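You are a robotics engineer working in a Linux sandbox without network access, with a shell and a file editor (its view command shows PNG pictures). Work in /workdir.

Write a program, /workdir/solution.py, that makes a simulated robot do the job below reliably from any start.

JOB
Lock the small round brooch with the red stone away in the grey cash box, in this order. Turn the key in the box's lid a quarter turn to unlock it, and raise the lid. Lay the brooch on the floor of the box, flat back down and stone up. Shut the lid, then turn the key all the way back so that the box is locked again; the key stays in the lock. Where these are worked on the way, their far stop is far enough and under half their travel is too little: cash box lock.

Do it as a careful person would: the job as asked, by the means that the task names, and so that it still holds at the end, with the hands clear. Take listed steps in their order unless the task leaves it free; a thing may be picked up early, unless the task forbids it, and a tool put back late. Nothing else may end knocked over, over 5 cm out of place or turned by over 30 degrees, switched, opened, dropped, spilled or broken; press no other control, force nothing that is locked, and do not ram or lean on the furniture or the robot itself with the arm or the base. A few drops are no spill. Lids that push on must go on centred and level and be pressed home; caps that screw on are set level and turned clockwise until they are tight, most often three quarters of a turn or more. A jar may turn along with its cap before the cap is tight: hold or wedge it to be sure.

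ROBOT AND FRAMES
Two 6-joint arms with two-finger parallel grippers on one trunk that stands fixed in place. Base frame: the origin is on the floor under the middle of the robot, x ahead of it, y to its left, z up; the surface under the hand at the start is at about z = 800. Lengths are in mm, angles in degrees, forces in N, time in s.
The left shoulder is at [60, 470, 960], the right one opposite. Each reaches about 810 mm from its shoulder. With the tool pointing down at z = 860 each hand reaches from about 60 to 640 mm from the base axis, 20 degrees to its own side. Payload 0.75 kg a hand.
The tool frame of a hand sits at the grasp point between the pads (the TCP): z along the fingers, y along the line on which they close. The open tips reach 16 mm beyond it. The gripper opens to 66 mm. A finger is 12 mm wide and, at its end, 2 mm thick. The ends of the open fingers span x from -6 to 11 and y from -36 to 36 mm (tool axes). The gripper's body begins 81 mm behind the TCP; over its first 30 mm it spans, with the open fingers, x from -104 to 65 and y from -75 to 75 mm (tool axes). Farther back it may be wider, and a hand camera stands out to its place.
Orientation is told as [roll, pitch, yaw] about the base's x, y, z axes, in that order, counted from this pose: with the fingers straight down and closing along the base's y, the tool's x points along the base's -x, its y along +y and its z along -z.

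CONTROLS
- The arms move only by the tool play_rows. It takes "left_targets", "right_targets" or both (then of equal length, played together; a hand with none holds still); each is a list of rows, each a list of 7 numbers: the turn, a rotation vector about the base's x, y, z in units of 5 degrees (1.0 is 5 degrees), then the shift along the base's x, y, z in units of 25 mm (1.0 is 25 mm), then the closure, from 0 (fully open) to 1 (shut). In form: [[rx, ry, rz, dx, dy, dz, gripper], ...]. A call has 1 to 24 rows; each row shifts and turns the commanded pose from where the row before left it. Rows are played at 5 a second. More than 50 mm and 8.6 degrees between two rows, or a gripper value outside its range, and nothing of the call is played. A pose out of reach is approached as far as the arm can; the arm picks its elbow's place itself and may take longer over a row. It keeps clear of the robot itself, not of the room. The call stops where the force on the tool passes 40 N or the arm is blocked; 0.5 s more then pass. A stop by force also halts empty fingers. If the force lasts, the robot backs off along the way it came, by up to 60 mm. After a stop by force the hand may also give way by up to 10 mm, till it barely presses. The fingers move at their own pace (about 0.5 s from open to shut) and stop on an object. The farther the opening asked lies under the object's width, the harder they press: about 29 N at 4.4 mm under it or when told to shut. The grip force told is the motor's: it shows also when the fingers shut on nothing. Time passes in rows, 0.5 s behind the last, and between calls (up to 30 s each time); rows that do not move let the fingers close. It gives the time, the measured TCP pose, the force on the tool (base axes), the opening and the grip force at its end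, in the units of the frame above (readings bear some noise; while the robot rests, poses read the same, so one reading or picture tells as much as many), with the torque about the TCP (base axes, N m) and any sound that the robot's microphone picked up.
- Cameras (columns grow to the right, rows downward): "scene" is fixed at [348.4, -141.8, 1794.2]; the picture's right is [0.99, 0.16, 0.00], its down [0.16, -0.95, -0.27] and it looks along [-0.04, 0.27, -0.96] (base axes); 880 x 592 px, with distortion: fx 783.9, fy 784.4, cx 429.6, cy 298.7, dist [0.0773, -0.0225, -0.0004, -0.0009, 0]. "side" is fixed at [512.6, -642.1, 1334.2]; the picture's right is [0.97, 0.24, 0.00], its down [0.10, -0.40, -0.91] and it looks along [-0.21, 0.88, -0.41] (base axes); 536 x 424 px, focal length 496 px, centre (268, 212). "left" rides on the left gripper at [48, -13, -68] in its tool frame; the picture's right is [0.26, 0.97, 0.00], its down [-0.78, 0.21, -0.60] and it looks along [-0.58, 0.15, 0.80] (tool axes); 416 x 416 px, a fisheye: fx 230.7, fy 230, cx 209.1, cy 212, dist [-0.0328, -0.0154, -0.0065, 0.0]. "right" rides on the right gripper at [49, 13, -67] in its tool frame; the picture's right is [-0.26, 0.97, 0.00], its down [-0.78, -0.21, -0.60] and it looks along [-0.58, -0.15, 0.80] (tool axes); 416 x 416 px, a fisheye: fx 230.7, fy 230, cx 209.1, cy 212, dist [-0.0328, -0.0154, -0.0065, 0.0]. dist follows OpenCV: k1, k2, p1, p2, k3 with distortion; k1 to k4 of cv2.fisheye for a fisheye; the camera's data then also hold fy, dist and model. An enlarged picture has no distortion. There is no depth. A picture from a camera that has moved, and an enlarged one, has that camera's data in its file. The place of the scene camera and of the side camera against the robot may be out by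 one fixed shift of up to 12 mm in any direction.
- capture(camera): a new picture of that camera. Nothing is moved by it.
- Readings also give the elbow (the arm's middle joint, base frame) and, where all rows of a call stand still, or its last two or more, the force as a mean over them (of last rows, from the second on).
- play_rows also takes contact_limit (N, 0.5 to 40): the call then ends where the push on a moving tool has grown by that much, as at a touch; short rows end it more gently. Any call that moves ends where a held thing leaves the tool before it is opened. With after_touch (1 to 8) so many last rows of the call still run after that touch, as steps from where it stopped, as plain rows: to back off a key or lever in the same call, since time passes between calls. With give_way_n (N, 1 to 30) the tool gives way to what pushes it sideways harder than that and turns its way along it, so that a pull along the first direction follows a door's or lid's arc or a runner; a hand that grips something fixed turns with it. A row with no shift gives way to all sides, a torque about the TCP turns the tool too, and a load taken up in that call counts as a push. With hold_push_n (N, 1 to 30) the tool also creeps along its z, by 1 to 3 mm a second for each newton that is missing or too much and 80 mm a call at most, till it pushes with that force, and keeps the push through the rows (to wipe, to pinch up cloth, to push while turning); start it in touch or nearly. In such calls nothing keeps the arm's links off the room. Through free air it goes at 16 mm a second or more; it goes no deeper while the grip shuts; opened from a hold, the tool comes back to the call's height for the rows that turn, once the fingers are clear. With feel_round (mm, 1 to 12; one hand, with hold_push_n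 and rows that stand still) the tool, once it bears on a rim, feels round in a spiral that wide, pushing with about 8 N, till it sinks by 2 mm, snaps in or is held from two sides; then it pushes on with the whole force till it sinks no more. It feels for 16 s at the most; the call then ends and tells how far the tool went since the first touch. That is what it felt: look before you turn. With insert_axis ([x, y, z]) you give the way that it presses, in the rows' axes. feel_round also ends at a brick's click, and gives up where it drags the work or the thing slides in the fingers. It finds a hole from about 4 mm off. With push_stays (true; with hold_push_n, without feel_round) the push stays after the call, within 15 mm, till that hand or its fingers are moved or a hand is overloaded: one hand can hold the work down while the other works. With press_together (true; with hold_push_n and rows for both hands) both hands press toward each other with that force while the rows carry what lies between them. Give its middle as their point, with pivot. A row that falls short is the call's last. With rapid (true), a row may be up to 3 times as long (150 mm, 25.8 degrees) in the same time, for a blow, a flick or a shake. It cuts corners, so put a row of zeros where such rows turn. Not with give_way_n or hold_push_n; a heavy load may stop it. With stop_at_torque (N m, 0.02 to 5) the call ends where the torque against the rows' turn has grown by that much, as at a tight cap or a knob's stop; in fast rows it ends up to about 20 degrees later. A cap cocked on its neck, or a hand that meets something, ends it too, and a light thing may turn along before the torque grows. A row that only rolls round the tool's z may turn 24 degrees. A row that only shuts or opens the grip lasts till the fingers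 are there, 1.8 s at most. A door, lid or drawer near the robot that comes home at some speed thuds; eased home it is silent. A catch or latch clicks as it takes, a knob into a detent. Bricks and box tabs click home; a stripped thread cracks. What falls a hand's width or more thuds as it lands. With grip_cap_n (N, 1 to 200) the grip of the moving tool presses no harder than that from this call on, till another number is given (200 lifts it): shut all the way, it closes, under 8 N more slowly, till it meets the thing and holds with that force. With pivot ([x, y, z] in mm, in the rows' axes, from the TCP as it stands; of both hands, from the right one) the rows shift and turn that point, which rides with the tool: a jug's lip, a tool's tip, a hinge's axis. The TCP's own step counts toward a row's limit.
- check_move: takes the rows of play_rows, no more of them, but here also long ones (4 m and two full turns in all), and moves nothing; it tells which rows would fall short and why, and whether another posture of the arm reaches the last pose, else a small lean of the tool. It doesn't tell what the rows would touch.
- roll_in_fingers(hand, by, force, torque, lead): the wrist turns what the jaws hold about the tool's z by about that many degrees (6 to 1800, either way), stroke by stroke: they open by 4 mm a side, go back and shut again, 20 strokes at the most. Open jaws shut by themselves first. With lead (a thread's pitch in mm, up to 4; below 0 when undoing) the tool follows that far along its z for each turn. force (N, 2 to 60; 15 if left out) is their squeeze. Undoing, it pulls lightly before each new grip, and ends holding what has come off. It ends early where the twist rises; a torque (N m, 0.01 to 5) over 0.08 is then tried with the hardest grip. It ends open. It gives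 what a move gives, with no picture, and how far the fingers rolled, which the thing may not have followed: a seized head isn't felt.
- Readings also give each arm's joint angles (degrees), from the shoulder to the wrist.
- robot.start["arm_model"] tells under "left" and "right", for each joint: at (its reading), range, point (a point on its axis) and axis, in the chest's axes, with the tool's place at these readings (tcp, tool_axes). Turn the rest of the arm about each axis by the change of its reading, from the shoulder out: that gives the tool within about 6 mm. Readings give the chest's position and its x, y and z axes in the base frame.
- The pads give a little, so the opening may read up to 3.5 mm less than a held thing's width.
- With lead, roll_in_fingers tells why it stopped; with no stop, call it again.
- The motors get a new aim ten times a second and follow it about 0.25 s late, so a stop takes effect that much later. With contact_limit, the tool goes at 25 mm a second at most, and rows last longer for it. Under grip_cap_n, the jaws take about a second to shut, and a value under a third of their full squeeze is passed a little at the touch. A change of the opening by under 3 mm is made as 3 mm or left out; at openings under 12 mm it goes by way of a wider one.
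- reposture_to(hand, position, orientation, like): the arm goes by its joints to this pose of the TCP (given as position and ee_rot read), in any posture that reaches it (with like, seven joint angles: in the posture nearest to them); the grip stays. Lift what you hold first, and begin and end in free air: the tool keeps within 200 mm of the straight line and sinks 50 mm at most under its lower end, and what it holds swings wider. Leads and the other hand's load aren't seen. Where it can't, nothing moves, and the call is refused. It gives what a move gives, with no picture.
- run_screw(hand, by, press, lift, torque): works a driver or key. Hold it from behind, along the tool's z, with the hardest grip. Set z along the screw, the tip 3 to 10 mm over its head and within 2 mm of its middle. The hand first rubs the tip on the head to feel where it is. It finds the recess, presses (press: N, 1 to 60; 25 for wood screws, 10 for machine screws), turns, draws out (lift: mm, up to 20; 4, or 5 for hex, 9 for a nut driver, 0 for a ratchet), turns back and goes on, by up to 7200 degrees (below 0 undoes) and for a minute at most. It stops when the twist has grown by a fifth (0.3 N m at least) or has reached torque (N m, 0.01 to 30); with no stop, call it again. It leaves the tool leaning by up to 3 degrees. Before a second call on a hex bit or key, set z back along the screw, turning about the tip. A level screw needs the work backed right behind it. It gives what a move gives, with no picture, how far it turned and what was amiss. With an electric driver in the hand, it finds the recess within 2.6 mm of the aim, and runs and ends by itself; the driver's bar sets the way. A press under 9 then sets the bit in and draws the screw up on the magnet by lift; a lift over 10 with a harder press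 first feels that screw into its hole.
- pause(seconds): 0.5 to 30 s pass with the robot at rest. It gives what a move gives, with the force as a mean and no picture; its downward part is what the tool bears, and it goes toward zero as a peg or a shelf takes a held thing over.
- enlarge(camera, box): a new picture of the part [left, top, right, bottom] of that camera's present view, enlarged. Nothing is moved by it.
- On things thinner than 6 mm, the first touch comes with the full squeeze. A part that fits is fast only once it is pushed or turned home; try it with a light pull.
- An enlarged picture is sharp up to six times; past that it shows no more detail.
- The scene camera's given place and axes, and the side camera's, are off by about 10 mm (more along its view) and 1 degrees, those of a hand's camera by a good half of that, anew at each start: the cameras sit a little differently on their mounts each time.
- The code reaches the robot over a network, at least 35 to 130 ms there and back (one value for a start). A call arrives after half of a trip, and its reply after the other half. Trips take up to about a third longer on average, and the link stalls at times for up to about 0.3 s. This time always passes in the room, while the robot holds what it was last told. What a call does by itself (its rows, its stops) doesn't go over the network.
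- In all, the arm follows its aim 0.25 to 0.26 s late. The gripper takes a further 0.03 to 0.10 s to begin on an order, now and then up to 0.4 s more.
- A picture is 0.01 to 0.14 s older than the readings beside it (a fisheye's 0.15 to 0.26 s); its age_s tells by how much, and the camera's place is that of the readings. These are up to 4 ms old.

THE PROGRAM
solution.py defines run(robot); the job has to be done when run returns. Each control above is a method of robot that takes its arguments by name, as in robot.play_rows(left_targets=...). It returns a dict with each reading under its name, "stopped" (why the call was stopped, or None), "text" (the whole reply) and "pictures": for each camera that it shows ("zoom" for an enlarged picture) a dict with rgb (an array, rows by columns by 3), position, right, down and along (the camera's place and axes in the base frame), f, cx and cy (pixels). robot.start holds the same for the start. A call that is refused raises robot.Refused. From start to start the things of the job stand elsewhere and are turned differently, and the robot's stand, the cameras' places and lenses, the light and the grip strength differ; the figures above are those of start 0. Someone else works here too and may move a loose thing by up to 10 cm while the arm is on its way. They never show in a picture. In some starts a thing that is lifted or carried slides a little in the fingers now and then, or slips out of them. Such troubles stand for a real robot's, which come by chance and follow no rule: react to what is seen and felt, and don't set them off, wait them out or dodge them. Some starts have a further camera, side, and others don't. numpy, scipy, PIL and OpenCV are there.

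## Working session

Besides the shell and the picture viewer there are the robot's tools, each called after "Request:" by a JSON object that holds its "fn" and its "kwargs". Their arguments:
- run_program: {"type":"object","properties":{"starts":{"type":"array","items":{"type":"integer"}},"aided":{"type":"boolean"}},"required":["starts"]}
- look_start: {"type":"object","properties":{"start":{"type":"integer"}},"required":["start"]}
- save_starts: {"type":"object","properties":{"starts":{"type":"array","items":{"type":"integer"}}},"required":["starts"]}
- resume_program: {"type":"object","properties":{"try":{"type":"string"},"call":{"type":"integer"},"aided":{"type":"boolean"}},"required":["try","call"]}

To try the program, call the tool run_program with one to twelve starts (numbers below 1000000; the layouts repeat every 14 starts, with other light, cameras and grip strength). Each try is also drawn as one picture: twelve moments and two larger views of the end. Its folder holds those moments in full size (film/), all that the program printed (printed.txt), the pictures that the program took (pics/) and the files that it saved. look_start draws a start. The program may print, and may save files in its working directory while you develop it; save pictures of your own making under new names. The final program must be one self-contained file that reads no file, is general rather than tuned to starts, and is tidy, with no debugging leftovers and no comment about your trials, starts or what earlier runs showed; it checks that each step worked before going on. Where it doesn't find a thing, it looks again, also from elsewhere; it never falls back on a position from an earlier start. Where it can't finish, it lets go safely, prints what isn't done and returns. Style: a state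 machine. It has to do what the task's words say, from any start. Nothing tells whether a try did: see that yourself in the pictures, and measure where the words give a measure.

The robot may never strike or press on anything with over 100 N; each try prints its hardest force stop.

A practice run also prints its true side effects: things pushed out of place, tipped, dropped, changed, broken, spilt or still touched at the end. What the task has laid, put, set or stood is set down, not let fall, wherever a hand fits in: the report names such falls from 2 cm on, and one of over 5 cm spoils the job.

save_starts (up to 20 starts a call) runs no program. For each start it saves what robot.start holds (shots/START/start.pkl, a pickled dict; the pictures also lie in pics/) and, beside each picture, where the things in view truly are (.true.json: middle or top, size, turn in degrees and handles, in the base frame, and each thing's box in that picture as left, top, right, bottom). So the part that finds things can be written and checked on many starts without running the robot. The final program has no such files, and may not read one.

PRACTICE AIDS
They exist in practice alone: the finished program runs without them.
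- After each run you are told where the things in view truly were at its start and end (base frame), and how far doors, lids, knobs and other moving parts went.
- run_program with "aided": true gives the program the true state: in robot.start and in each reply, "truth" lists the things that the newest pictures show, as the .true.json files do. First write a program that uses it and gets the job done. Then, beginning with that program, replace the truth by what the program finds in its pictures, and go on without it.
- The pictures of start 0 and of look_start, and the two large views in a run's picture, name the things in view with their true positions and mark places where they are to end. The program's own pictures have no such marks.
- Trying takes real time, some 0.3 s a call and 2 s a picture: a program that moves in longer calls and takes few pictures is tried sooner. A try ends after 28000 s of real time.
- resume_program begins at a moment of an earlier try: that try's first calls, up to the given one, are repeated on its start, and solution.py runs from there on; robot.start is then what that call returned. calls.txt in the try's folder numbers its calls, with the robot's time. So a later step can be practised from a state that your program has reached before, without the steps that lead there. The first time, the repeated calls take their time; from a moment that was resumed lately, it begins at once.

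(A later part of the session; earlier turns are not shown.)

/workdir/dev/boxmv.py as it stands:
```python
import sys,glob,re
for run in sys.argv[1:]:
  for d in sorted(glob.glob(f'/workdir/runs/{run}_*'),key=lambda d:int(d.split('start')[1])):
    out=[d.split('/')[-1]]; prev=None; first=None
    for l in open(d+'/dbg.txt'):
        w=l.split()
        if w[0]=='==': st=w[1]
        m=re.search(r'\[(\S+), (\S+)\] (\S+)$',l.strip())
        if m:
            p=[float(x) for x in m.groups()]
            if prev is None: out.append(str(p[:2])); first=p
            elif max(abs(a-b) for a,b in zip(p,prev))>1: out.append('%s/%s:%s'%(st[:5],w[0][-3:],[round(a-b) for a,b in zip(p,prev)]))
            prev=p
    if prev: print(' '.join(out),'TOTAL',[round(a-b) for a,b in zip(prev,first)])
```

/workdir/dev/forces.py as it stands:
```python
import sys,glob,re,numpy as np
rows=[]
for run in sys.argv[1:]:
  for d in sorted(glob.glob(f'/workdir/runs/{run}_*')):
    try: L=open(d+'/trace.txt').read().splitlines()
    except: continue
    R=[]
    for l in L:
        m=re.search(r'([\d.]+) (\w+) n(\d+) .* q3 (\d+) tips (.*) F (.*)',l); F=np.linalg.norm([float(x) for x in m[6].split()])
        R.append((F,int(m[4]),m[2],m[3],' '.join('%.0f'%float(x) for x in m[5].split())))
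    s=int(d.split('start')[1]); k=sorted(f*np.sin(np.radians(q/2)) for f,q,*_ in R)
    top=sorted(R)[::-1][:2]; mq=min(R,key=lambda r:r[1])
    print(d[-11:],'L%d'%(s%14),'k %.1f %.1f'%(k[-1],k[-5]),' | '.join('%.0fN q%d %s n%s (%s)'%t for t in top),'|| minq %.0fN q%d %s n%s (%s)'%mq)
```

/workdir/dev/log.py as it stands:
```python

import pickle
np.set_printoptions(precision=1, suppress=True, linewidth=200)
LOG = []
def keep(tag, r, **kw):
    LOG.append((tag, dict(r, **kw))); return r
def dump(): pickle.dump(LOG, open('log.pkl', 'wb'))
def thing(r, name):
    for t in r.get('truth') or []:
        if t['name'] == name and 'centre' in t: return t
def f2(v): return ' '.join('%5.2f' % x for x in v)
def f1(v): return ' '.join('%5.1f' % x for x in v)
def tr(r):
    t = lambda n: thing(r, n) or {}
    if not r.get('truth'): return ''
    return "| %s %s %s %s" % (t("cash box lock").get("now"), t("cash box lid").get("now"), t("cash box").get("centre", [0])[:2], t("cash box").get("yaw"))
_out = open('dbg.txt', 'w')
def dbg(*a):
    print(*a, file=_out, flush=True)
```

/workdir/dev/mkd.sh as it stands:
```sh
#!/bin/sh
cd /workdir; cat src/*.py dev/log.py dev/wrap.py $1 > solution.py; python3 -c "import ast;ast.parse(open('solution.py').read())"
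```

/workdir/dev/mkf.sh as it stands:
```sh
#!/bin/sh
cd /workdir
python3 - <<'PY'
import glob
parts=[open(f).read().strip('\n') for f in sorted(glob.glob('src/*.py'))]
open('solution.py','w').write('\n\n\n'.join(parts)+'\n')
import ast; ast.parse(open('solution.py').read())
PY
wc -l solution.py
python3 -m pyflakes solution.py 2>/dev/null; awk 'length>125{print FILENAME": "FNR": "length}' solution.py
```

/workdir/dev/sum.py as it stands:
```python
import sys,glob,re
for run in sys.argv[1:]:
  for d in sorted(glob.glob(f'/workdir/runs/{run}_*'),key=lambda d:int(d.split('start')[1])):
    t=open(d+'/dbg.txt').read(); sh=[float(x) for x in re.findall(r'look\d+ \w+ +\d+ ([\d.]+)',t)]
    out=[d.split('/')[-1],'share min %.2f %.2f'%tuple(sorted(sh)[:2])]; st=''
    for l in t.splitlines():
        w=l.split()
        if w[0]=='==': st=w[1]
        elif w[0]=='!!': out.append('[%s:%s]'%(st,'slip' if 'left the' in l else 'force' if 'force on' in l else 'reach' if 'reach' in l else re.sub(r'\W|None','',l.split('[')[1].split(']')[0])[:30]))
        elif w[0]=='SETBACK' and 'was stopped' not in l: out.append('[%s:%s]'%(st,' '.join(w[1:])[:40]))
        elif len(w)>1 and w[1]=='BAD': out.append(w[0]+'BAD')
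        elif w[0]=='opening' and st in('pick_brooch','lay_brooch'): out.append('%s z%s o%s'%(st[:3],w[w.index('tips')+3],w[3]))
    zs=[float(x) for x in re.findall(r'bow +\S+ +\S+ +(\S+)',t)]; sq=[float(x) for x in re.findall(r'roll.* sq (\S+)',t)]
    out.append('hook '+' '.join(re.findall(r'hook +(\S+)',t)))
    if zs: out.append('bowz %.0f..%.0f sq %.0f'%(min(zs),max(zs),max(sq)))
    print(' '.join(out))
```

```bash
cd /workdir; python3 dev/boxmv.py 038 | cut -c1-200; python3 dev/sum.py 038 | cut -c1-250; python3 dev/forces.py 038 | cut -c1-170
```

```text
038_start68 [550.0, 55.0] TOTAL [1, -1, 0]
038_start70 [500.0, 53.0] TOTAL [0, 0, 0]
038_start71 [550.0, -124.0] TOTAL [0, 0, 0]
038_start72 [550.0, 72.0] TOTAL [0, 0, 0]
038_start73 [500.0, -38.0] TOTAL [0, 0, 0]
038_start76 [500.0, 105.0] TOTAL [0, 0, 0]
038_start77 [500.0, -150.0] TOTAL [0, 0, 0]
038_start80 [546.0, 20.0] TOTAL [2, -2, 0]
038_start81 [532.0, -30.0] TOTAL [0, 0, 0]
038_start94 [546.0, 20.0] raise/008:[3, 0, 0] TOTAL [5, -2, 0]
038_start68 share min 0.78 0.83 pic z4.4 o43.7 lay z10.6 o55.4 hook -88.7 -75.3 -64.3 -88.3 bowz 6..15 sq 21
038_start70 share min 0.77 0.81 pic z4.2 o41.8 lay z9.2 o55.9 hook -86.5 -71.0 -60.8 -86.0 bowz 8..12 sq 4
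038_start71 share min 0.76 0.83 pic z4.6 o41.6 lay z9.4 o55.7 hook -87.6 -72.3 -61.9 -86.7 bowz 9..14 sq 4
038_start72 share min 0.80 0.83 pic z5.3 o43.2 lay z9.5 o56.2 [lock:slip] hook -85.0 -69.0 -62.3 -90.0 bowz 5..11 sq 4
038_start73 share min 0.78 0.80 pic z4.0 o43.2 lay z8.9 o56.2 [lock:the fingers are not centred on the key] hook -85.6 -69.9 -61.8 -88.6 bowz 9..15 sq 4
038_start76 share min 0.80 0.85 pic z4.0 o43.4 lay z8.7 o56.3 hook -86.3 -66.3 -60.9 -88.5 bowz 8..12 sq 4
038_start77 share min 0.79 0.82 pic z4.7 o43.3 lay z9.2 o56.2 hook -85.7 -67.9 -59.8 -88.9 bowz 8..11 sq 5
038_start80 share min 0.76 0.80 pic z3.1 o42.9 lay z8.6 o55.5 hook -87.2 -66.4 -60.7 -84.1 bowz 4..17 sq 4
038_start81 share min 0.78 0.81 pic z3.5 o41.5 lay z9.0 o55.5 hook -88.0 -66.7 -63.3 -88.8 bowz 6..12 sq 4
038_start94 share min 0.76 0.81 pic z3.3 o42.8 lay z9.1 o55.5 [shut_lid:thud] hook -86.5 -69.4 -63.9 -84.5 bowz 6..14 sq 4
038_start68 L12 k 14.7 14.5 34N q51 unlock n6 (-59 5 127) | 33N q50 lay_br n4 (2 18 81) || minq 32N q43 lay_br n5 (5 17 10)
038_start70 L0 k 15.8 15.0 34N q51 lock n5 (-57 2 129) | 34N q52 unlock n5 (-57 3 133) || minq 21N q49 unlock n3 (-55 0 100)
038_start71 L1 k 13.9 13.0 27N q49 lock n2 (-55 2 101) | 27N q51 unlock n9 (-57 -2 134) || minq 20N q47 unlock n2 (-54 -1 104)
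038_start72 L2 k 13.3 12.7 31N q46 lock n7 (-56 -0 150) | 30N q50 unlock n6 (-59 4 126) || minq 6N q44 unlock n6 (-52 -2 100)
038_start73 L3 k 15.5 14.8 33N q52 lock n7 (-58 -4 133) | 32N q50 unlock n6 (-58 -2 129) || minq 12N q46 unlock n2 (-53 2 104)
038_start76 L6 k 15.7 14.8 29N q62 unlock n6 (-55 0 133) | 28N q62 lock n7 (-56 -0 131) || minq 26N q62 unlock n8 (-57 2 134)
038_start77 L7 k 14.4 13.5 23N q73 lock n7 (-56 -2 128) | 22N q83 lay_br n4 (4 -18 82) || minq 8N q72 unlock n6 (-52 1 100)
038_start80 L10 k 13.5 13.1 33N q47 shut_l n8 (-36 21 170) | 33N q47 unlock n7 (-59 6 131) || minq 23N q39 unlock n2 (-52 -3 104)
038_start81 L11 k 14.8 14.1 33N q48 unlock n7 (-59 -5 129) | 33N q42 unlock n2 (-53 -0 102) || minq 25N q41 unlock n3 (-52 0 103)
038_start94 L10 k 13.3 12.9 35N q43 shut_l n8 (-37 17 169) | 33N q47 unlock n7 (-61 5 131) || minq 30N q38 raise_ n2 (-21 19 157)
```

```bash
cd /workdir && ls dev dev/src && wc -l dev/src/* && cat dev/mkf.sh && cat dev/mkd.sh
```

```text
dev:
D.pkl
base.py
boxmv.py
e1.py
e10.py
e11.py
e12.py
e2.py
e3.py
e4.py
e5.py
e6.py
e7.py
e8.py
e9.py
forces.py
log.py
m.png
mk.sh
mkd.sh
mkf.sh
mont.py
off.py
pre.py
rolls.py
scenes_a.png
scenes_b.png
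scenes_c.png
solution_031.py
src_018
src_022
src_030
src_038
sub.py
sum.py
t1.py
t10.py
t11.py
t12.py
t13.py
t14.py
t15.py
t16.py
t17.py
t18.py
t19.py
t2.py
t3.py
t4.py
t5.py
t6.py
t7.py
t8.py
t9.py
truths.py
wrap.py
x1.py
x2.py
x3.py
x4.py
x5.pyls: cannot access 'dev/src': No such file or directory
```

```bash
cd /workdir && cat dev/src/50_job.py
```

```text
cat: dev/src/50_job.py: No such file or directory
```

```bash
cd /workdir && ls && wc -l src/* && cat dev/mkf.sh && cat dev/mkd.sh && diff -r src dev/src_038 && cat src/50_job.py
```

```text
dev
pics
runs
shots
solution.py
src
start0
   85 src/00_head.py
  133 src/10_arm.py
   55 src/20_camera.py
   85 src/22_edges.py
   48 src/24_fingers.py
  111 src/26_box.py
   99 src/28_scene.py
  137 src/30_hand.py
  144 src/40_paths.py
  369 src/50_job.py
 1266 total
#!/bin/sh
cd /workdir
python3 - <<'PY'
import glob
parts=[open(f).read().strip('\n') for f in sorted(glob.glob('src/*.py'))]
open('solution.py','w').write('\n\n\n'.join(parts)+'\n')
import ast; ast.parse(open('solution.py').read())
PY
wc -l solution.py
python3 -m pyflakes solution.py 2>/dev/null; awk 'length>125{print FILENAME": "FNR": "length}' solution.py
#!/bin/sh
cd /workdir; cat src/*.py dev/log.py dev/wrap.py $1 > solution.py; python3 -c "import ast;ast.parse(open('solution.py').read())"


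# ---------------------------------------------------------------- the job

class Job:
    """The state machine: each state does one step, checks it and returns the next state."""

    MOST_SETBACKS = 12

    def __init__(self, robot):
        self.robot = robot
        self.troubles = (Setback, robot.Refused, np.linalg.LinAlgError)
        self.arms = [Arm(robot, side) for side in ("left", "right")]
        self.fixed_cameras = [camera for camera in ("scene", "side") if camera in robot.start["pictures"]]
        self.parking = cycle([(340, 400, 1080), (300, 130, 1140), (250, 480, 1120)])
        self.survey_spins = cycle([45, 20, 70])
        self.hand = None                                        # the hand at work
        self.lid, self.key, self.laid = LID_SHUT, LOCKED, False  # as last seen
        self.brooch = self.plan = None                          # where it lies, and how to take it
        self.riding = False                                     # the lid rests on the fingers
        self.rest = None                                        # the pose that sets the held brooch down
        self.way_out = []                                       # poses that lead from the work to free air

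    def run(self):
        state, setbacks = self.locate, 0
        while state:
            try:
                state = state()
            except self.troubles as trouble:
                setbacks += 1
                print(f"{state.__name__}: {trouble}")
                state = self.recover if setbacks <= self.MOST_SETBACKS else self.give_up

    def next_step(self):
        if not self.hand.arm.command_known:
            return self.survey
        if self.lid == LID_OPEN and not self.laid:
            return self.seek_brooch
        if self.hand.sign * self.hand.box_pose[1, 3] < -10:
            return self.change_hands
        if self.lid == LID_OPEN:
            return self.shut_lid
        if self.laid:
            return self.finish if self.key == LOCKED else self.lock
        return self.raise_lid if self.key == UNLOCKED else self.unlock

    # ---- finding the box

    def park(self, arm, place):
        arm.reposture(arm.chain.solve(pose(vec(*place) * [1, arm.sign, 1], FINGERS_DOWN), arm.joints))

    def views(self):
        """New pictures of all the cameras in turn, with the mask of the fingers in them."""
        for camera in self.fixed_cameras:
            yield capture(self.robot, camera), None
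        for arm in self.arms:
            picture = capture(self.robot, arm.side)
            yield picture, finger_mask(picture, inverse(arm.read) @ picture.frame, arm.opening)

    def locate(self):
        """Clear the view, find the box, and take the nearer arm."""
        place = next(self.parking)
        for arm in self.arms:
            self.park(arm, place)
        for picture, hidden in self.views():
            box = find_box(picture, self.lid, hidden)
            if box is not None:
                self.hand = Hand(self.arms[0 if box[1, 3] > 0 else 1], box)
                return self.survey
        raise Setback("the cash box is not in sight")

    def withdraw(self):
        self.hand.move(survey_pose(self.hand))
        self.park(self.hand.arm, (340, 400, 1080))

    def change_hands(self):
        self.withdraw()
        self.hand = Hand(self.arms[self.hand.arm is self.arms[0]], self.hand.box_pose)
        return self.survey

    def survey(self):
        """From above the box, see how hand, lid and key stand."""
        hand, arm = self.hand, self.hand.arm
        for _ in range(3):
            hand.move(survey_pose(hand, next(self.survey_spins)), step=35, opening=50, grip_cap_n=FULL_GRIP)
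            if not arm.command_known:
                arm.reposture(arm.joints)
            view = hand.picture()
            lid = hand.look(view, (self.lid, LID_OPEN - self.lid), self.key)
            if lid is not None:
                self.lid = LID_OPEN if lid > LID_OPEN / 2 else LID_SHUT
                if self.lid == LID_SHUT:
                    self.note_key(view, self.key, 12)
                return self.next_step()
            hand.unsettle_box(40)
        self.hand = None
        raise Setback("the box can't be made out from close by")

    def sight(self, lid, others=(), lid_spread=0.01, within=5.0):
        """Sight the box, and see that its lid is at this angle rather than at one of the others."""
        view = self.hand.picture()
        seen = self.hand.look(view, (lid, *others), self.key, lid_spread)
        if seen is None:
            raise Setback("the box is not where it was")
        if abs(seen - lid) > within:
            raise Setback(f"the lid is at {seen:.0f} degrees instead of {lid:.0f}")
        return view

    # ---- the key

    def note_key(self, view, expected, within):
        key = read_key(view[0], self.hand.pose @ self.hand.mount, view[1])
        if key is None:
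            raise Setback("the key can't be made out")
        self.key = expected if abs(key - expected) < within else np.clip(key, LOCKED, UNLOCKED)

    def unlock(self):
        return self.turn_key(UNLOCKED)

    def lock(self):
        return self.turn_key(LOCKED)

    def turn_key(self, goal):
        """Turn the key to its stop in a loose fork of the fingers, which can't bend it."""
        hand, arm = self.hand, self.hand.arm
        lean = hand.least_lean(lambda lean: key_pose(hand, lean, UNLOCKED / 2))
        start = self.key
        engaged = key_pose(hand, lean, start)
        hand.move(over_key(hand, lean, start), opening=44)
        self.sight(LID_SHUT)
        self.way_out = [over_key(hand, lean, UNLOCKED / 2)]
        hand.move(backed(engaged, 15), engaged, step=8)
        self.sight(LID_SHUT)
        hand.trim(engaged, 0.8, 2)
        if np.linalg.norm(hand.miss(engaged) * [1, 1, 0.5]) > 2.5:
            raise Setback("the fingers are not centred on the key")
        fork = 7 + 0.22 * max(lean - 4, 0)
        arm.set_opening(fork + 8, rows=3)
        arm.set_opening(fork, rows=6)
        arm.set_opening(arm.opening + 0.9)      # asked for less than its gap, the gripper would bite on the key
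        self.key = UNLOCKED / 2
        at_stop = self.roll_key(engaged, 1 if goal == UNLOCKED else -1, abs(goal - start))
        arm.set_opening(50, rows=3)
        hand.unsettle_box(6)
        hand.move(backed(hand.pose, 15), over_key(hand, lean, goal), step=15)
        self.way_out = []
        self.note_key(self.sight(LID_SHUT), goal, 12 if at_stop else 3)
        if self.key != goal:
            raise Setback(f"the key stands at {self.key:.0f} degrees instead of {goal:.0f}")
        return self.next_step()

    def roll_key(self, engaged, way, travel):
        """Roll the fork, keeping it on the bow, and tell whether the key's stop has pried at the fingers."""
        hand, strides, slack = self.hand, 1 + int(travel / 24), vec(1.5, 1.5, 5)
        for step, roll in enumerate([(travel + 8) / strides] * strides + [2.5] * 12, 1):
            miss = hand.miss(engaged)
            try:
                hand.nudge(np.clip(miss - np.clip(miss, -slack, slack), -3, 3), way * roll)
            except Stopped as stop:
                if "left the tool" not in str(stop):    # the loose fork doesn't always touch the bow
                    raise
            if hand.arm.squeeze > (3.4 if step >= strides else 10):
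                return True
        return False

    # ---- the lid

    def swing_lid(self, start, end, haste=1):
        """Take the lid along between two angles, and see that it hasn't stayed behind or fallen."""
        hand = self.hand
        self.riding = True
        hand.follow(cage_path(hand, start, end, haste))
        hand.unsettle_box(8)
        lid = hand.look(hand.picture(), (end, LID_SHUT, LID_OPEN), self.key, 3)
        if lid is not None and abs(lid - end) > 15:
            self.riding, self.way_out = False, [backed(hand.pose, 50)]
            raise Setback("the lid did not come along")

    def raise_lid(self):
        hand = self.hand
        high, facing, near = tab_approach(hand)
        hand.move(high, facing, opening=CAGE_OPENING)
        self.way_out = [facing, high]
        self.sight(LID_SHUT)
        hand.move(near, step=12)
        self.way_out = [near, facing, high]
        self.sight(LID_SHUT)
        hand.move(cage_pose(hand, UNHOOKED), step=5)
        hand.trim(cage_pose(hand, UNHOOKED), 2.5, 1.2)
        self.swing_lid(UNHOOKED, HOOKED)
        self.swing_lid(HOOKED, CAGED, haste=8)      # slid in slowly, the finger's seam can catch on the tab
        hand.follow(cage_path(hand, CAGED, LID_OPEN))
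        self.riding, self.way_out = False, corner_approach(hand)[::-1]
        hand.unsettle_box(8)
        hand.arm.set_opening(GRASP_OPENING)
        hand.move(self.way_out[0], step=12)
        self.sight(LID_OPEN, [LID_SHUT], lid_spread=3, within=8)
        self.lid = LID_OPEN
        self.leave()
        return self.next_step()

    def shut_lid(self):
        hand = self.hand
        approach = corner_approach(hand)
        hand.move(shifted(hand.pose, [-20, 0, 50]), *approach, opening=GRASP_OPENING)
        self.way_out = approach[::-1]
        self.sight(LID_OPEN, [LID_SHUT])
        hand.move(cage_pose(hand, LID_OPEN), step=10)
        hand.arm.set_opening(CAGE_OPENING)
        self.swing_lid(LID_OPEN, CAGED)
        self.swing_lid(CAGED, HOOKED)
        self.lower_lid(HOOKED)
        hand.move(*self.way_out[:2], step=10)
        self.way_out = self.way_out[2:]
        self.sight(LID_SHUT, [LID_OPEN], lid_spread=2, within=1.5)
        self.lid = LID_SHUT
        self.leave()
        return self.next_step()

    def lower_lid(self, start):
        self.hand.follow(cage_path(self.hand, start, UNHOOKED))
        self.riding, self.way_out = False, tab_approach(self.hand)[::-1]
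        self.hand.unsettle_box(8)

    # ---- the brooch

    def spot_brooch(self, viewpoints):
        """Look for the brooch from one pose after another, and plan how to take it."""
        hand = self.hand
        for viewpoint in viewpoints:
            hand.move(viewpoint, step=18, opening=GRASP_OPENING)
            picture, hidden = view = hand.picture()
            hand.look(view, [LID_OPEN], self.key)
            camera = hand.pose @ hand.mount
            self.brooch = find_brooch(picture, camera, hidden)
            if self.brooch is not None:
                self.plan = plan_grasp(hand, self.brooch, find_clutter(picture, camera, hidden, self.brooch))
                return
        raise Setback("the brooch is not in sight, stone up")

    def search_poses(self):
        """Where to look: in front of the box, into it, to both sides, and where a fixed camera suggests."""
        hand = self.hand
        for x, y, heading in ((-160, 20, 0), (-10, 45, 50), (-130, 170, 0), (-150, -40, 60)):
            yield search_pose(hand, x, hand.sign * y, -hand.sign * heading)
        self.withdraw()
        for picture in [capture(self.robot, camera) for camera in self.fixed_cameras]:
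            place = find_brooch(picture, inverse(hand.box_pose) @ picture.frame)
            if place is not None:
                yield survey_pose(hand)
                yield search_pose(hand, min(place[0], -40), place[1], -hand.sign * 45)

    def seek_brooch(self):
        self.spot_brooch(self.search_poses())
        return self.pick_brooch

    def pick_brooch(self):
        hand, arm = self.hand, self.hand.arm
        for _ in range(5):
            if self.plan is None:
                return self.out_of_reach()
            place, (heading, lean) = self.brooch, self.plan
            above = carry_pose(place, heading, lean)
            hand.move(above)
            self.way_out = [above]
            self.spot_brooch([grasp_pose(place, heading, lean, 22), above])
            if np.linalg.norm(self.brooch - place) < 10:
                break
            self.leave()
        else:
            raise Setback("the brooch is seen in a different place each time")
        grasp = grasp_pose(self.brooch, heading, lean)
        hand.move(shifted(grasp, [0, 0, 16]), shifted(grasp, [0, 0, 2]), step=5)
        hand.trim(grasp, 1.8, 1.0)
        self.rest, self.plan = grasp, (heading, lean)
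        arm.set_opening(0, rows=6, grip_cap_n=BROOCH_GRIP)
        self.check_hold()
        hand.move(carry_pose(self.brooch, heading, lean), step=12)
        self.check_hold()
        return self.lay_brooch

    def out_of_reach(self):
        if over_floor(self.brooch):     # it lies right, where no hand fits in
            self.laid = True
            return self.next_step()
        if self.hand.sign * apply(self.hand.box_pose, self.brooch)[1] < 0:
            return self.change_hands
        raise Setback("the brooch lies where no hand can take it")

    def holding(self):
        return 1.5 * BROOCH_RADIUS < self.hand.arm.opening < 2.2 * BROOCH_RADIUS and self.hand.arm.squeeze > 4

    def check_hold(self):
        if not self.holding():
            raise Setback("the brooch is not between the fingers")

    def lay_brooch(self):
        hand = self.hand
        place, heading = vec(0, hand.sign * 22, BOX_FLOOR), -hand.sign * 58
        lean = grasp_lean(hand, place, heading, min(self.plan[1], 20))
        above = carry_pose(place, heading, lean)
        hand.move(above, step=18)
        self.rest, self.way_out = grasp_pose(place, heading, lean), [above]
        self.sight(LID_OPEN)
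        self.set_down()
        self.leave()
        self.spot_brooch([above, search_pose(hand, -10, hand.sign * 45, -hand.sign * 30)])
        if not over_floor(self.brooch):
            raise Setback("the brooch does not lie in the box")
        self.laid = True
        return self.next_step()

    def set_down(self):
        hand, rest = self.hand, self.rest
        hand.move(self.way_out[0], shifted(rest, [0, 0, 14]), step=12)
        hand.move(shifted(rest, [0, 0, 1]), step=4)
        hand.trim(shifted(rest, [0, 0, 1]), 8, 1.5)
        self.check_hold()
        hand.arm.set_opening(GRASP_OPENING - 4, rows=4, grip_cap_n=FULL_GRIP)
        self.rest = None
        hand.move(shifted(rest, [0, 0, 20]), step=7)

    # ---- setbacks and the end

    def leave(self):
        while self.way_out:
            self.hand.move(self.way_out[0])
            del self.way_out[0]

    def let_go(self):
        """Put down whatever is on or in the fingers, and draw back into free air."""
        hand = self.hand
        if self.riding:
            self.lower_lid(cage_angle(hand))
            hand.trim(cage_pose(hand, UNHOOKED), 4, 4)
        elif self.rest is not None and self.holding():
            self.set_down()
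        elif hand.arm.closure > 0.5:
            hand.arm.set_opening(50, rows=3, grip_cap_n=FULL_GRIP)
        self.rest = None
        self.leave()

    def recover(self):
        if self.hand is None:
            return self.locate
        self.let_go()
        self.hand.unsettle_box(15)
        return self.survey

    def finish(self):
        self.withdraw()
        print("The brooch is locked away in the cash box.")

    def give_up(self):
        try:
            if self.hand is not None:
                self.let_go()
                self.withdraw()
        except self.troubles as trouble:
            print(f"give_up: {trouble}")
        opened = self.laid or self.lid == LID_OPEN
        steps = {"unlock the box": opened or self.key == UNLOCKED, "raise the lid": opened,
                 "lay the brooch in": self.laid, "shut the lid": self.laid and self.lid == LID_SHUT,
                 "lock the box": self.laid and self.key == LOCKED}
        print("Not done:", ", ".join(step for step, done in steps.items() if not done) or "draw the hand back")


def run(robot):
    Job(robot).run()
```

```bash
cd /workdir && cat src/00_head.py src/10_arm.py src/30_hand.py src/40_paths.py
```

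```text
"""Lock the brooch away in the cash box: unlock, raise the lid, lay the brooch in, shut, lock.

Lengths are in mm and angles in degrees. A pose is a 4x4 matrix. The box frame has its
origin on the table under the middle of the box, x toward the hinge and z up.
"""
from collections import namedtuple
from itertools import cycle, product

import cv2
import numpy as np
from scipy.spatial.transform import Rotation


# ---------------------------------------------------------------- geometry

def vec(*values):
    return np.array(values, float)


def unit(v):
    return v / np.linalg.norm(v, axis=-1, keepdims=True)


def turn(rotation_vector):
    return cv2.Rodrigues(np.radians(np.asarray(rotation_vector, float)))[0]


def rotvec(matrix):
    return Rotation.from_matrix(matrix).as_rotvec(degrees=True)


def pose(position=(0, 0, 0), axes=np.eye(3)):
    result = np.eye(4)
    result[:3, :3], result[:3, 3] = axes, position
    return result


def inverse(frame):
    return pose(-frame[:3, :3].T @ frame[:3, 3], frame[:3, :3].T)


def apply(frame, points):
    return np.asarray(points, float) @ frame[:3, :3].T + frame[:3, 3]


def shifted(frame, shift):
    return pose(frame[:3, 3] + shift, frame[:3, :3])


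def difference(to, start):
    """The shift and the turn (six numbers, outer axes) that lead from one pose to another."""
    return np.r_[to[:3, 3] - start[:3, 3], rotvec(to[:3, :3] @ start[:3, :3].T)]


def nudged(frame, change):
    return pose(frame[:3, 3] + change[:3], turn(change[3:6]) @ frame[:3, :3])


def between(start, to, mm, degrees):
    """Evenly spaced poses after `start` up to `to`, at most so far apart."""
    change = difference(to, start)
    count = int(max(np.linalg.norm(change[:3]) / mm, np.linalg.norm(change[3:]) / degrees)) + 1
    return [nudged(start, change * (i + 1) / count) for i in range(count)]


def damped_solution(slopes, miss, damping):
    """The step that best makes up for `miss`, with each of its numbers held back by `damping`."""
    return np.linalg.solve(slopes.T @ slopes + damping * np.eye(slopes.shape[1]), slopes.T @ miss)


FINGERS_DOWN = np.diag([-1.0, 1.0, -1.0])


def aim(heading, dip, spin=0.0):
    """Tool axes with the fingers pointing along `heading`, `dip` below the level."""
    return turn([0, 0, heading]) @ turn([0, dip - 90, 0]) @ FINGERS_DOWN @ turn([0, 0, spin])


class Setback(Exception):
    """A step did not work out."""


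class Stopped(Setback):
    """The robot broke off a move."""


# ---------------------------------------------------------------- arms

FULL_OPENING = 66.0
BROOCH_GRIP, FULL_GRIP = 20, 200    # caps on the squeeze, in N
TIP = 16.0                  # the fingertips lie this far beyond the TCP
STRAIGHTEST_ELBOW = 29.5    # the controller does not stretch the arm further
EASY_ELBOW = 38.0           # from here on, friction no longer reads as a large force
LEAD_UP = vec(0.15, -0.3, -0.1, 0.2, 0.3, 0.3)          # first guesses of how far the command must lead
LEAD_DOWN = vec(-0.2, -2.4, -1.0, -0.2, -0.2, -0.3)     # a joint whose angle grows, and one whose angle falls


class Chain:
    """Kinematics of one arm, from the model that the robot supplies."""

    def __init__(self, model, chest):
        self.used = [i for i, (low, high) in enumerate(model["range"]) if high > low]
        self.at = np.array(model["at"])[self.used]
        self.range = np.array(model["range"])[self.used]
        self.points = apply(chest, model["point"])[self.used]
        self.axes = unit(np.array(model["axis"])[self.used]) @ chest[:3, :3].T
        self.tool = chest @ pose(model["tcp"], turn(rotvec(np.array(model["tool_axes"]).T)))
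        self.shoulder = self.points[1]

    def forward(self, joints):
        """The tool's pose and its Jacobian (per degree)."""
        frame, points, axes = np.eye(4), [], []
        for point, axis, angle in zip(self.points, self.axes, joints - self.at):
            rotation = turn(axis * angle)
            points.append(apply(frame, point))
            axes.append(frame[:3, :3] @ axis)
            frame = frame @ pose(point - rotation @ point, rotation)
        tool = frame @ self.tool
        return tool, np.hstack([np.radians(np.cross(axes, tool[:3, 3] - points)), axes]).T

    def solve(self, target, joints, straightest_elbow=10.0):
        """The joint angles nearest to `joints` that give the pose, or come closest to it."""
        weight = vec(1, 1, 1, 3, 3, 3)
        low, high = self.range.T.copy()
        low[2] = straightest_elbow
        for _ in range(40):
            tool, jacobian = self.forward(joints)
            slopes, miss = jacobian * weight[:, None], difference(target, tool) * weight
            step = damped_solution(slopes, miss, 0.01)
            free = np.where(step > 0, joints < high, joints > low)
            step = damped_solution(slopes * free, miss, 0.01)
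            size = np.abs(step).max()
            joints = np.clip(joints + step * 20 / max(size, 20), low, high)
            if size < 0.01:
                break
        return joints


class Arm:
    """One arm, moved by its joint readings.

    Friction lets each joint stop short of its command, so the command leads each joint
    in the way that it is going, by the lag last seen in that direction.
    """

    def __init__(self, robot, side):
        self.robot, self.side = robot, side
        self.sign = 1.0 if side == "left" else -1.0
        chest = pose(robot.start["chest position"], np.array(robot.start["chest axes"]).T)
        self.chain = Chain(robot.start["arm_model"][side], chest)
        self.lead_up, self.lead_down, self.way = LEAD_UP, LEAD_DOWN, np.zeros(6)
        self.note(robot.start)
        self.closure = 0.0
        self.command, self.command_joints, self.command_known = self.read, self.joints, False

    def note(self, reply):
        self.reply = reply
        angles = Rotation.from_euler("xyz", reply[self.side + "_ee_rot"], degrees=True)
        self.read = pose(reply[self.side + "_position"], angles.as_matrix() @ FINGERS_DOWN)
        self.joints = self.chain.solve(self.read, np.array(reply[self.side + "_joint angles"])[self.chain.used])
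        self.opening = reply[self.side + "_opening"]
        self.squeeze = reply[self.side + "_grasp_force"]
        if reply.get("stopped"):
            self.command, self.command_joints, self.command_known = self.read, self.joints, False
            raise Stopped(reply["stopped"])

    def reposture(self, joints):
        """Go to a posture through free air. This also makes the commanded pose known."""
        target = self.chain.forward(joints)[0]
        angles = Rotation.from_matrix(target[:3, :3] @ FINGERS_DOWN).as_euler("xyz", degrees=True)
        seven = np.zeros(7)
        seven[self.chain.used] = joints
        self.note(self.robot.reposture_to(hand=self.side, position=target[:3, 3].tolist(),
                                          orientation=angles.tolist(), like=seven.tolist()))
        self.command, self.command_joints, self.command_known = target, joints, True

    def play(self, commands, opening=None, **options):
        """Send joint commands as rows."""
        if opening is not None:
            self.closure = float(np.clip(1 - opening / FULL_OPENING, 0, 1))
        rows = []
        for joints in commands:
            joints = np.clip(joints, self.chain.range[:, 0] + 3, self.chain.range[:, 1] - 3)
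            joints[2] = max(joints[2], STRAIGHTEST_ELBOW)
            for command in between(self.command, self.chain.forward(joints)[0], 45, 8):
                change = difference(command, self.command)
                rows.append([*(change[3:] / 5).tolist(), *(change[:3] / 25).tolist(), self.closure])
                self.command = command
            self.command_joints = joints
        for first in range(0, len(rows), 24):
            self.note(self.robot.play_rows(**{self.side + "_targets": rows[first:first + 24]}, **options))

    def follow(self, postures, **options):
        """Go through closely spaced postures, one a row."""
        anchor, lead = self.joints, self.command_joints - self.joints
        self.way = np.zeros(6)
        commands = []
        for joints in postures:
            moving = np.abs(joints - anchor) > 0.05
            self.way = np.where(moving, np.sign(joints - anchor), self.way)
            anchor = np.where(moving, joints, anchor)
            commands.append(joints + np.select([self.way > 0, self.way < 0], [self.lead_up, self.lead_down], lead))
        self.play(commands, **options)

    def learn_lag(self):
        """After a move through free air: remember how far each joint stayed behind."""
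        way = self.way * self.command_known
        lead, room = self.command_joints - self.joints, 0.3 * (LEAD_UP - LEAD_DOWN) + 0.4
        self.lead_up = np.where(way > 0, np.clip(lead, LEAD_UP - room, LEAD_UP + room), self.lead_up)
        self.lead_down = np.where(way < 0, np.clip(lead, LEAD_DOWN - room, LEAD_DOWN + room), self.lead_down)

    def ease(self):
        """Take the lead off the two shoulder joints, so that they don't creep on."""
        middle = (LEAD_UP + LEAD_DOWN + self.lead_up + self.lead_down) / 4
        self.play([np.r_[(self.joints + middle)[:2], self.command_joints[2:]]] * 2)

    def set_opening(self, opening, rows=2, **options):
        self.play([self.command_joints] * rows, opening, **options)


# ---------------------------------------------------------------- the hand at the box

# What lies between the readings and the hand's true pose in the box frame.
JOINT_ERROR, TOOL_ERROR, BOX_ERROR, LOCAL_ERROR = (slice(i, i + 6) for i in range(0, 24, 6))
LOCAL_SPREAD = vec(1.3, 1.3, 1.3, 0.45, 0.45, 0.45)
ERROR_SPREAD = np.r_[1, 1, 1, 2.2, 2.2, 2.2, 1, 1, 1.5, 0.5, 0.5, 0.5, 18, 18, 6, 0.1, 0.1, 1.2, LOCAL_SPREAD]
BOX_DRIFT = vec(0.3, 0.3, 0.05, 0, 0, 0.08)
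FIT_NOISE = vec(0.3, 0.3, 0.3, 0.1, 0.1, 0.1)


class Hand:
    """An arm with its camera, moved in the box frame.

    The readings are off the true pose, so a Kalman filter learns their errors from each sight of the box.
    """

    def __init__(self, arm, box):
        self.arm, self.box, self.sign = arm, box, arm.sign
        self.mount = None       # the camera's pose on the tool
        self.error, self.doubt, self.looked_from = np.zeros(24), np.diag(ERROR_SPREAD ** 2), arm.joints

    def pose_at(self, joints, error):
        tool = self.arm.chain.forward(joints + error[JOINT_ERROR])[0] @ nudged(np.eye(4), error[TOOL_ERROR])
        return nudged(inverse(nudged(self.box, error[BOX_ERROR])) @ tool, error[LOCAL_ERROR])

    @property
    def pose(self):
        return self.pose_at(self.arm.joints, self.error)

    @property
    def box_pose(self):
        return nudged(self.box, self.error[BOX_ERROR])

    def postures(self, poses):
        """The joint readings that go with poses in the box frame, each near the one before."""
        offsets, result = self.error[JOINT_ERROR], [self.arm.joints]
        for target in poses:
            tool = self.box_pose @ nudged(target, -self.error[LOCAL_ERROR]) @ inverse(nudged(np.eye(4), self.error[TOOL_ERROR]))
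            result.append(self.arm.chain.solve(tool, result[-1] + offsets, STRAIGHTEST_ELBOW + 1 + offsets[2]) - offsets)
        return result[1:]

    def outward(self, place):
        """The level direction from the shoulder to a place."""
        return unit((place - apply(inverse(self.box_pose), self.arm.chain.shoulder)) * [1, 1, 0])

    def reaches(self, target, elbow):
        """Whether the arm reaches a pose with its elbow bent by at least so much."""
        joints = self.postures([target])[0]
        return joints[2] >= elbow and np.linalg.norm(difference(self.pose_at(joints, self.error), target)) < 1

    def least_lean(self, pose_for, lean=0):
        """The least lean from `lean` on at which `pose_for(lean)` leaves the elbow well bent."""
        while lean < 60 and not self.reaches(pose_for(lean), EASY_ELBOW + 0.7 * max(17 - lean, 0)):
            lean += 1
        return lean

    def follow(self, poses, **options):
        self.arm.follow(self.postures(poses), **options)

    def move(self, *targets, step=25, **options):
        """Go through free air by way of some poses."""
        poses = [self.pose]
        for target in targets:
            poses += between(poses[-1], target, step, 7)
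        self.follow(poses[1:] + poses[-1:], **options)
        self.arm.learn_lag()

    def miss(self, target):
        """How far the TCP is from a pose, in the tool's axes."""
        return apply(inverse(self.pose), target[:3, 3])

    def nudge(self, shift, spin=0.0):
        """Shift the TCP (tool axes) and turn it about its z with elbow and wrist alone, which have little friction."""
        tool, jacobian = self.arm.chain.forward(self.arm.joints)
        slopes = np.vstack([tool[:3, :3].T @ jacobian[:3, 2:], tool[:3, 2] @ jacobian[3:, 2:]])
        change = damped_solution(slopes, np.r_[shift, spin], vec(0.3, 0.3, 0.3, 1e-4))
        shares = np.linspace(0, 1, 2 + int(abs(spin) / 7))[1:]
        self.arm.play([self.arm.command_joints + share * np.r_[0, 0, change] for share in [*shares, 1]])

    def trim(self, target, across, along):
        """Close the last gap to a pose, to within so much across and along the fingers, or until they touch."""
        arm = self.arm
        if np.linalg.norm(self.miss(target)) > 8:
            self.move(target, step=5)
        arm.ease()
        shoulder = arm.joints[1]
        for _ in range(7):
            miss, before = self.miss(target), arm.command_joints
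            if np.linalg.norm(miss[:2]) < across and abs(miss[2]) < along:
                break
            self.nudge(np.clip(miss, -5, 5))
            if arm.joints[1] < shoulder - 0.3:      # a touch pries the upper arm up
                arm.play([before] * 2)
                break

    def picture(self):
        """A new picture of the hand's camera, with the mask of the fingers in it."""
        picture = capture(self.arm.robot, self.arm.side)
        if self.mount is None:
            self.mount = find_mount(picture, inverse(self.arm.read) @ picture.frame, self.arm.opening)
        if self.mount is None:
            raise Setback("the hand's camera doesn't make out the fingers")
        return picture, finger_mask(picture, self.mount, self.arm.opening)

    def unsettle_box(self, drift):
        self.doubt[BOX_ERROR, BOX_ERROR] += np.diag((drift * BOX_DRIFT) ** 2)

    def look(self, view, lids, key, lid_spread=0.01):
        """Sight the box, with the lid near one of these angles, the likeliest first, and learn from it.

        Returns the lid's angle, or None if the picture doesn't fit.
        """
        travel = np.linalg.norm(self.arm.joints - self.looked_from)
        self.looked_from, kept = self.arm.joints, np.r_[np.ones(18), np.full(6, np.exp(-travel / 50))]
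        self.error *= kept
        self.doubt = self.doubt * np.outer(kept, kept) + np.diag((1 - kept ** 2) * ERROR_SPREAD ** 2)
        self.unsettle_box(1)
        expected = self.pose
        slopes = np.array([difference(self.pose_at(self.arm.joints, self.error + 0.1 * step), expected)
                           for step in np.eye(24)]).T / 0.1
        doubt = slopes @ self.doubt @ slopes.T
        spread = np.r_[np.hypot(np.sqrt(np.diag(doubt)), 1.5 * LOCAL_SPREAD), lid_spread, 5]
        seen = None
        for tries, lid in product((8, 40), lids):
            if seen is None or seen.share < 0.84:
                other = sight_box(view[0], self.mount, (expected, lid, key), spread, view[1], tries)
                if seen is None or other.share > seen.share + 0.08 * (lid != lids[0]):
                    seen = other
        if seen.share < 0.68 or seen.fit.found.sum() < 50:
            return None
        noise = np.linalg.inv(seen.fit.certainty + np.diag(np.r_[np.full(6, 1e-3), spread[6:] ** -2]))[:6, :6]
        gain = self.doubt @ slopes.T @ np.linalg.inv(doubt + noise + np.diag(FIT_NOISE ** 2))
        self.error += gain @ seen.fit.state[:6]
        self.doubt -= gain @ slopes @ self.doubt
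        return seen.lid


# ---------------------------------------------------------------- where the hand goes

def leaning(hand, place, lean):
    """The turn that tilts a hand pointing down at `place` back toward its shoulder."""
    return turn(np.cross(hand.outward(place), [0, 0, 1]) * lean)


def backed(target, distance):
    return shifted(target, -distance * target[:3, 2])


def survey_pose(hand, spin=45):
    """High over the front of the box, clear of the lid whether that is open or shut."""
    return pose(BOW + [0, 0, 85] - 30 * hand.outward(BOW), leaning(hand, BOW, 25) @ aim(spin, 90))


def key_pose(hand, lean, key):
    """The fingers on either side of the bow, with the wrist's roll axis through its middle."""
    return backed(pose(BOW, leaning(hand, BOW, lean) @ aim(90 - key, 90)), 9.5)


def over_key(hand, lean, key):
    """Clear of the bow, and leaning a little more to keep the elbow bent."""
    return backed(key_pose(hand, lean + 3, key), 35)


# The lid has no stay, so it rides between the open fingers all the way. The lower fingertip lifts
# the tab, slides in under the rim once the lid has grown light, and moves along to the near corner,
# which is all that the arm can reach of the open lid.
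CAGE_OPENING = 42.0
UNHOOKED = -3.0                 # in angles of the lid: the fingertip is under the tab and clear of it
HOOKED, CAGED = 36.0, 37.5      # the fingertip slides in or out between these angles of the lid
LID_PATH = np.array([
    # lid angle; place on the lid that the tool's axis meets; fingertips beyond it; heading; dip
    [UNHOOKED, -87.6, 20, 83.9, 7, 0, 20],
    [0, -87.6, 20, 83.9, 7, 0, 20],
    [HOOKED, -87.5, 20, 83.9, 8, 0, HOOKED + 20.5],
    [CAGED, -87, 20, 86.3, 33, 0, CAGED + 20.5],
    [46, -85, 36, 83, 25, 2, 46],
    [53, -85, 60, 83, 25, 15, 49],
    [70, -85, 112, 78, 30, 48, 42],
    [85, -77, 125, 74, 33, 56, 32],
    [LID_OPEN, -68, 125, 72, 32, 60, 22]])
LID_PACE = np.array([   # lid angle; degrees a row
    (2, 0.35), (8, 2), (HOOKED - 3, 2), (HOOKED, 0.22), (CAGED, 0.22), (CAGED + 2, 2), (85, 2), (92, 0.6)])


def cage_pose(hand, lid):
    x, y, z, depth, heading, dip = (np.interp(lid, LID_PATH[:, 0], column) for column in LID_PATH.T[1:])
    raised, ahead = lid_frame(lid), aim(-hand.sign * heading, dip)[:, 2]
    across = unit(np.cross(hand.sign * raised[:3, 2], ahead))
    axes = np.array([across, np.cross(ahead, across), ahead]).T
    return backed(pose(apply(raised, [x, hand.sign * y, z]), axes), TIP - depth)


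def cage_path(hand, start, end, haste=1):
    """Poses that take the lid from one angle to another, slowly near its stops."""
    angles = [start]
    while angles[-1] != end:
        pace = haste * np.interp(angles[-1], *LID_PACE.T)
        angles.append(np.clip(end, angles[-1] - pace, angles[-1] + pace))
    return [cage_pose(hand, angle) for angle in angles]


def cage_angle(hand):
    """The angle of the lid that goes best with where the hand is."""
    return min(np.arange(UNHOOKED, LID_OPEN, 0.5), key=lambda lid: np.linalg.norm(hand.miss(cage_pose(hand, lid))))


def tab_approach(hand):
    """From free air down to just short of the tab."""
    under = cage_pose(hand, UNHOOKED)
    return [pose([-140, hand.sign * 25, 165], aim(0, 50, hand.sign * 45)),
            shifted(under, [-35, 0, 37]), shifted(under, [-16, 0, 2])]


def corner_approach(hand):
    """From free air to just short of the open lid's corner."""
    return [pose([-40, hand.sign * 110, 215], aim(-hand.sign * 45, 60)),
            pose([50, hand.sign * 170, 225], aim(-hand.sign * 58, 35)), backed(cage_pose(hand, LID_OPEN), 60)]


GRASP_OPENING = 60.0
GRASP_LEAN = 12             # keeps the hand clear of the box's wall and suits the reach into the box
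GRASP_HEIGHT = 3.6          # of the fingertips over the ground, below the middle of the brooch's beads
CARRY_HEIGHT = 78.0         # of the brooch over the table

# Points on the outside of the open hand: the edges of its fingers, and of its rail and camera blocks.
HAND_HULL = np.concatenate(
    [strokes(*on_finger(np.array([(5, 2, TIP), root]) * [edge, 1, 1], side, GRASP_OPENING), 3)[:, 0]
     for side in (-1, 1) for edge in (-1, 1) for root in [(16, 33, -44), (30, 7, -54)]] +
    [cuboid_strokes(vec(*low), vec(*high), 15)[:, 0] for low, high in
     [((-25, -76, -111), (25, 76, -81)), ((40, -28, -90), (65, 28, -62)), ((-104, -26, -111), (-55, 26, -70))]])


def gap_to_cuboid(points, low, high):
    return np.linalg.norm(np.maximum(np.maximum(low - points, points - high), 0), axis=-1)


def clearance(grasp, in_box):
    """How far the open hand keeps from the walls of the box and from its open lid."""
    points = apply(grasp, HAND_HULL)
    outside, over = (np.abs(points[:, :2]) - BODY[1][:2]).max(axis=1), points[:, 2] - BODY[1][2]
    walls = np.where(over > 0, np.hypot(outside, over), -outside - WALL if in_box else outside)
    return min(walls.min(), gap_to_cuboid(apply(inverse(lid_frame(LID_OPEN)), points), *LID).min())


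def search_pose(hand, x, y, heading):
    def looking_down(lean):
        return pose([x, y, 175], aim(heading, 90 - lean))

    return looking_down(hand.least_lean(looking_down, 3))


def grasp_pose(place, heading, lean, rise=0.0):
    """The fingertips on either side of a brooch that lies at `place`, or so much higher."""
    axes = aim(heading, 90 - lean)
    tips = place + [0, 0, GRASP_HEIGHT + rise] + 3 * axes[:, 2] * [1, 1, 0]
    return pose(tips - axes @ [FINGER_MIDDLE, 0, TIP], axes)


def carry_pose(place, heading, lean):
    """Higher than the walls of the box, and leaning a little more to keep the elbow bent."""
    return grasp_pose(place, heading, lean + 6, CARRY_HEIGHT - place[2])


def grasp_lean(hand, place, heading, least):
    return hand.least_lean(lambda lean: grasp_pose(place, heading, lean, 50), least)


def plan_grasp(hand, place, clutter):
    """The heading and lean that take the brooch with the hand most at ease and clear of other things, or None."""
    plans = []
    for heading in -hand.sign * np.arange(-45, 121, 15):
        beside = np.abs((clutter - place) @ aim(heading, 90))
        crowded = np.sum((beside[:, 0] < 14) & (beside[:, 1] < 45))
        for lean in range(grasp_lean(hand, place, heading, -4), 36, 2):
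            room = clearance(grasp_pose(place, heading, lean), over_floor(place))
            if room > 3:
                awkward = abs(lean - GRASP_LEAN) + 0.05 * abs(heading + hand.sign * 20)
                plans.append((2 * min(room, 18) - awkward - crowded, heading, lean))
    return max(plans)[1:] if plans else None
```

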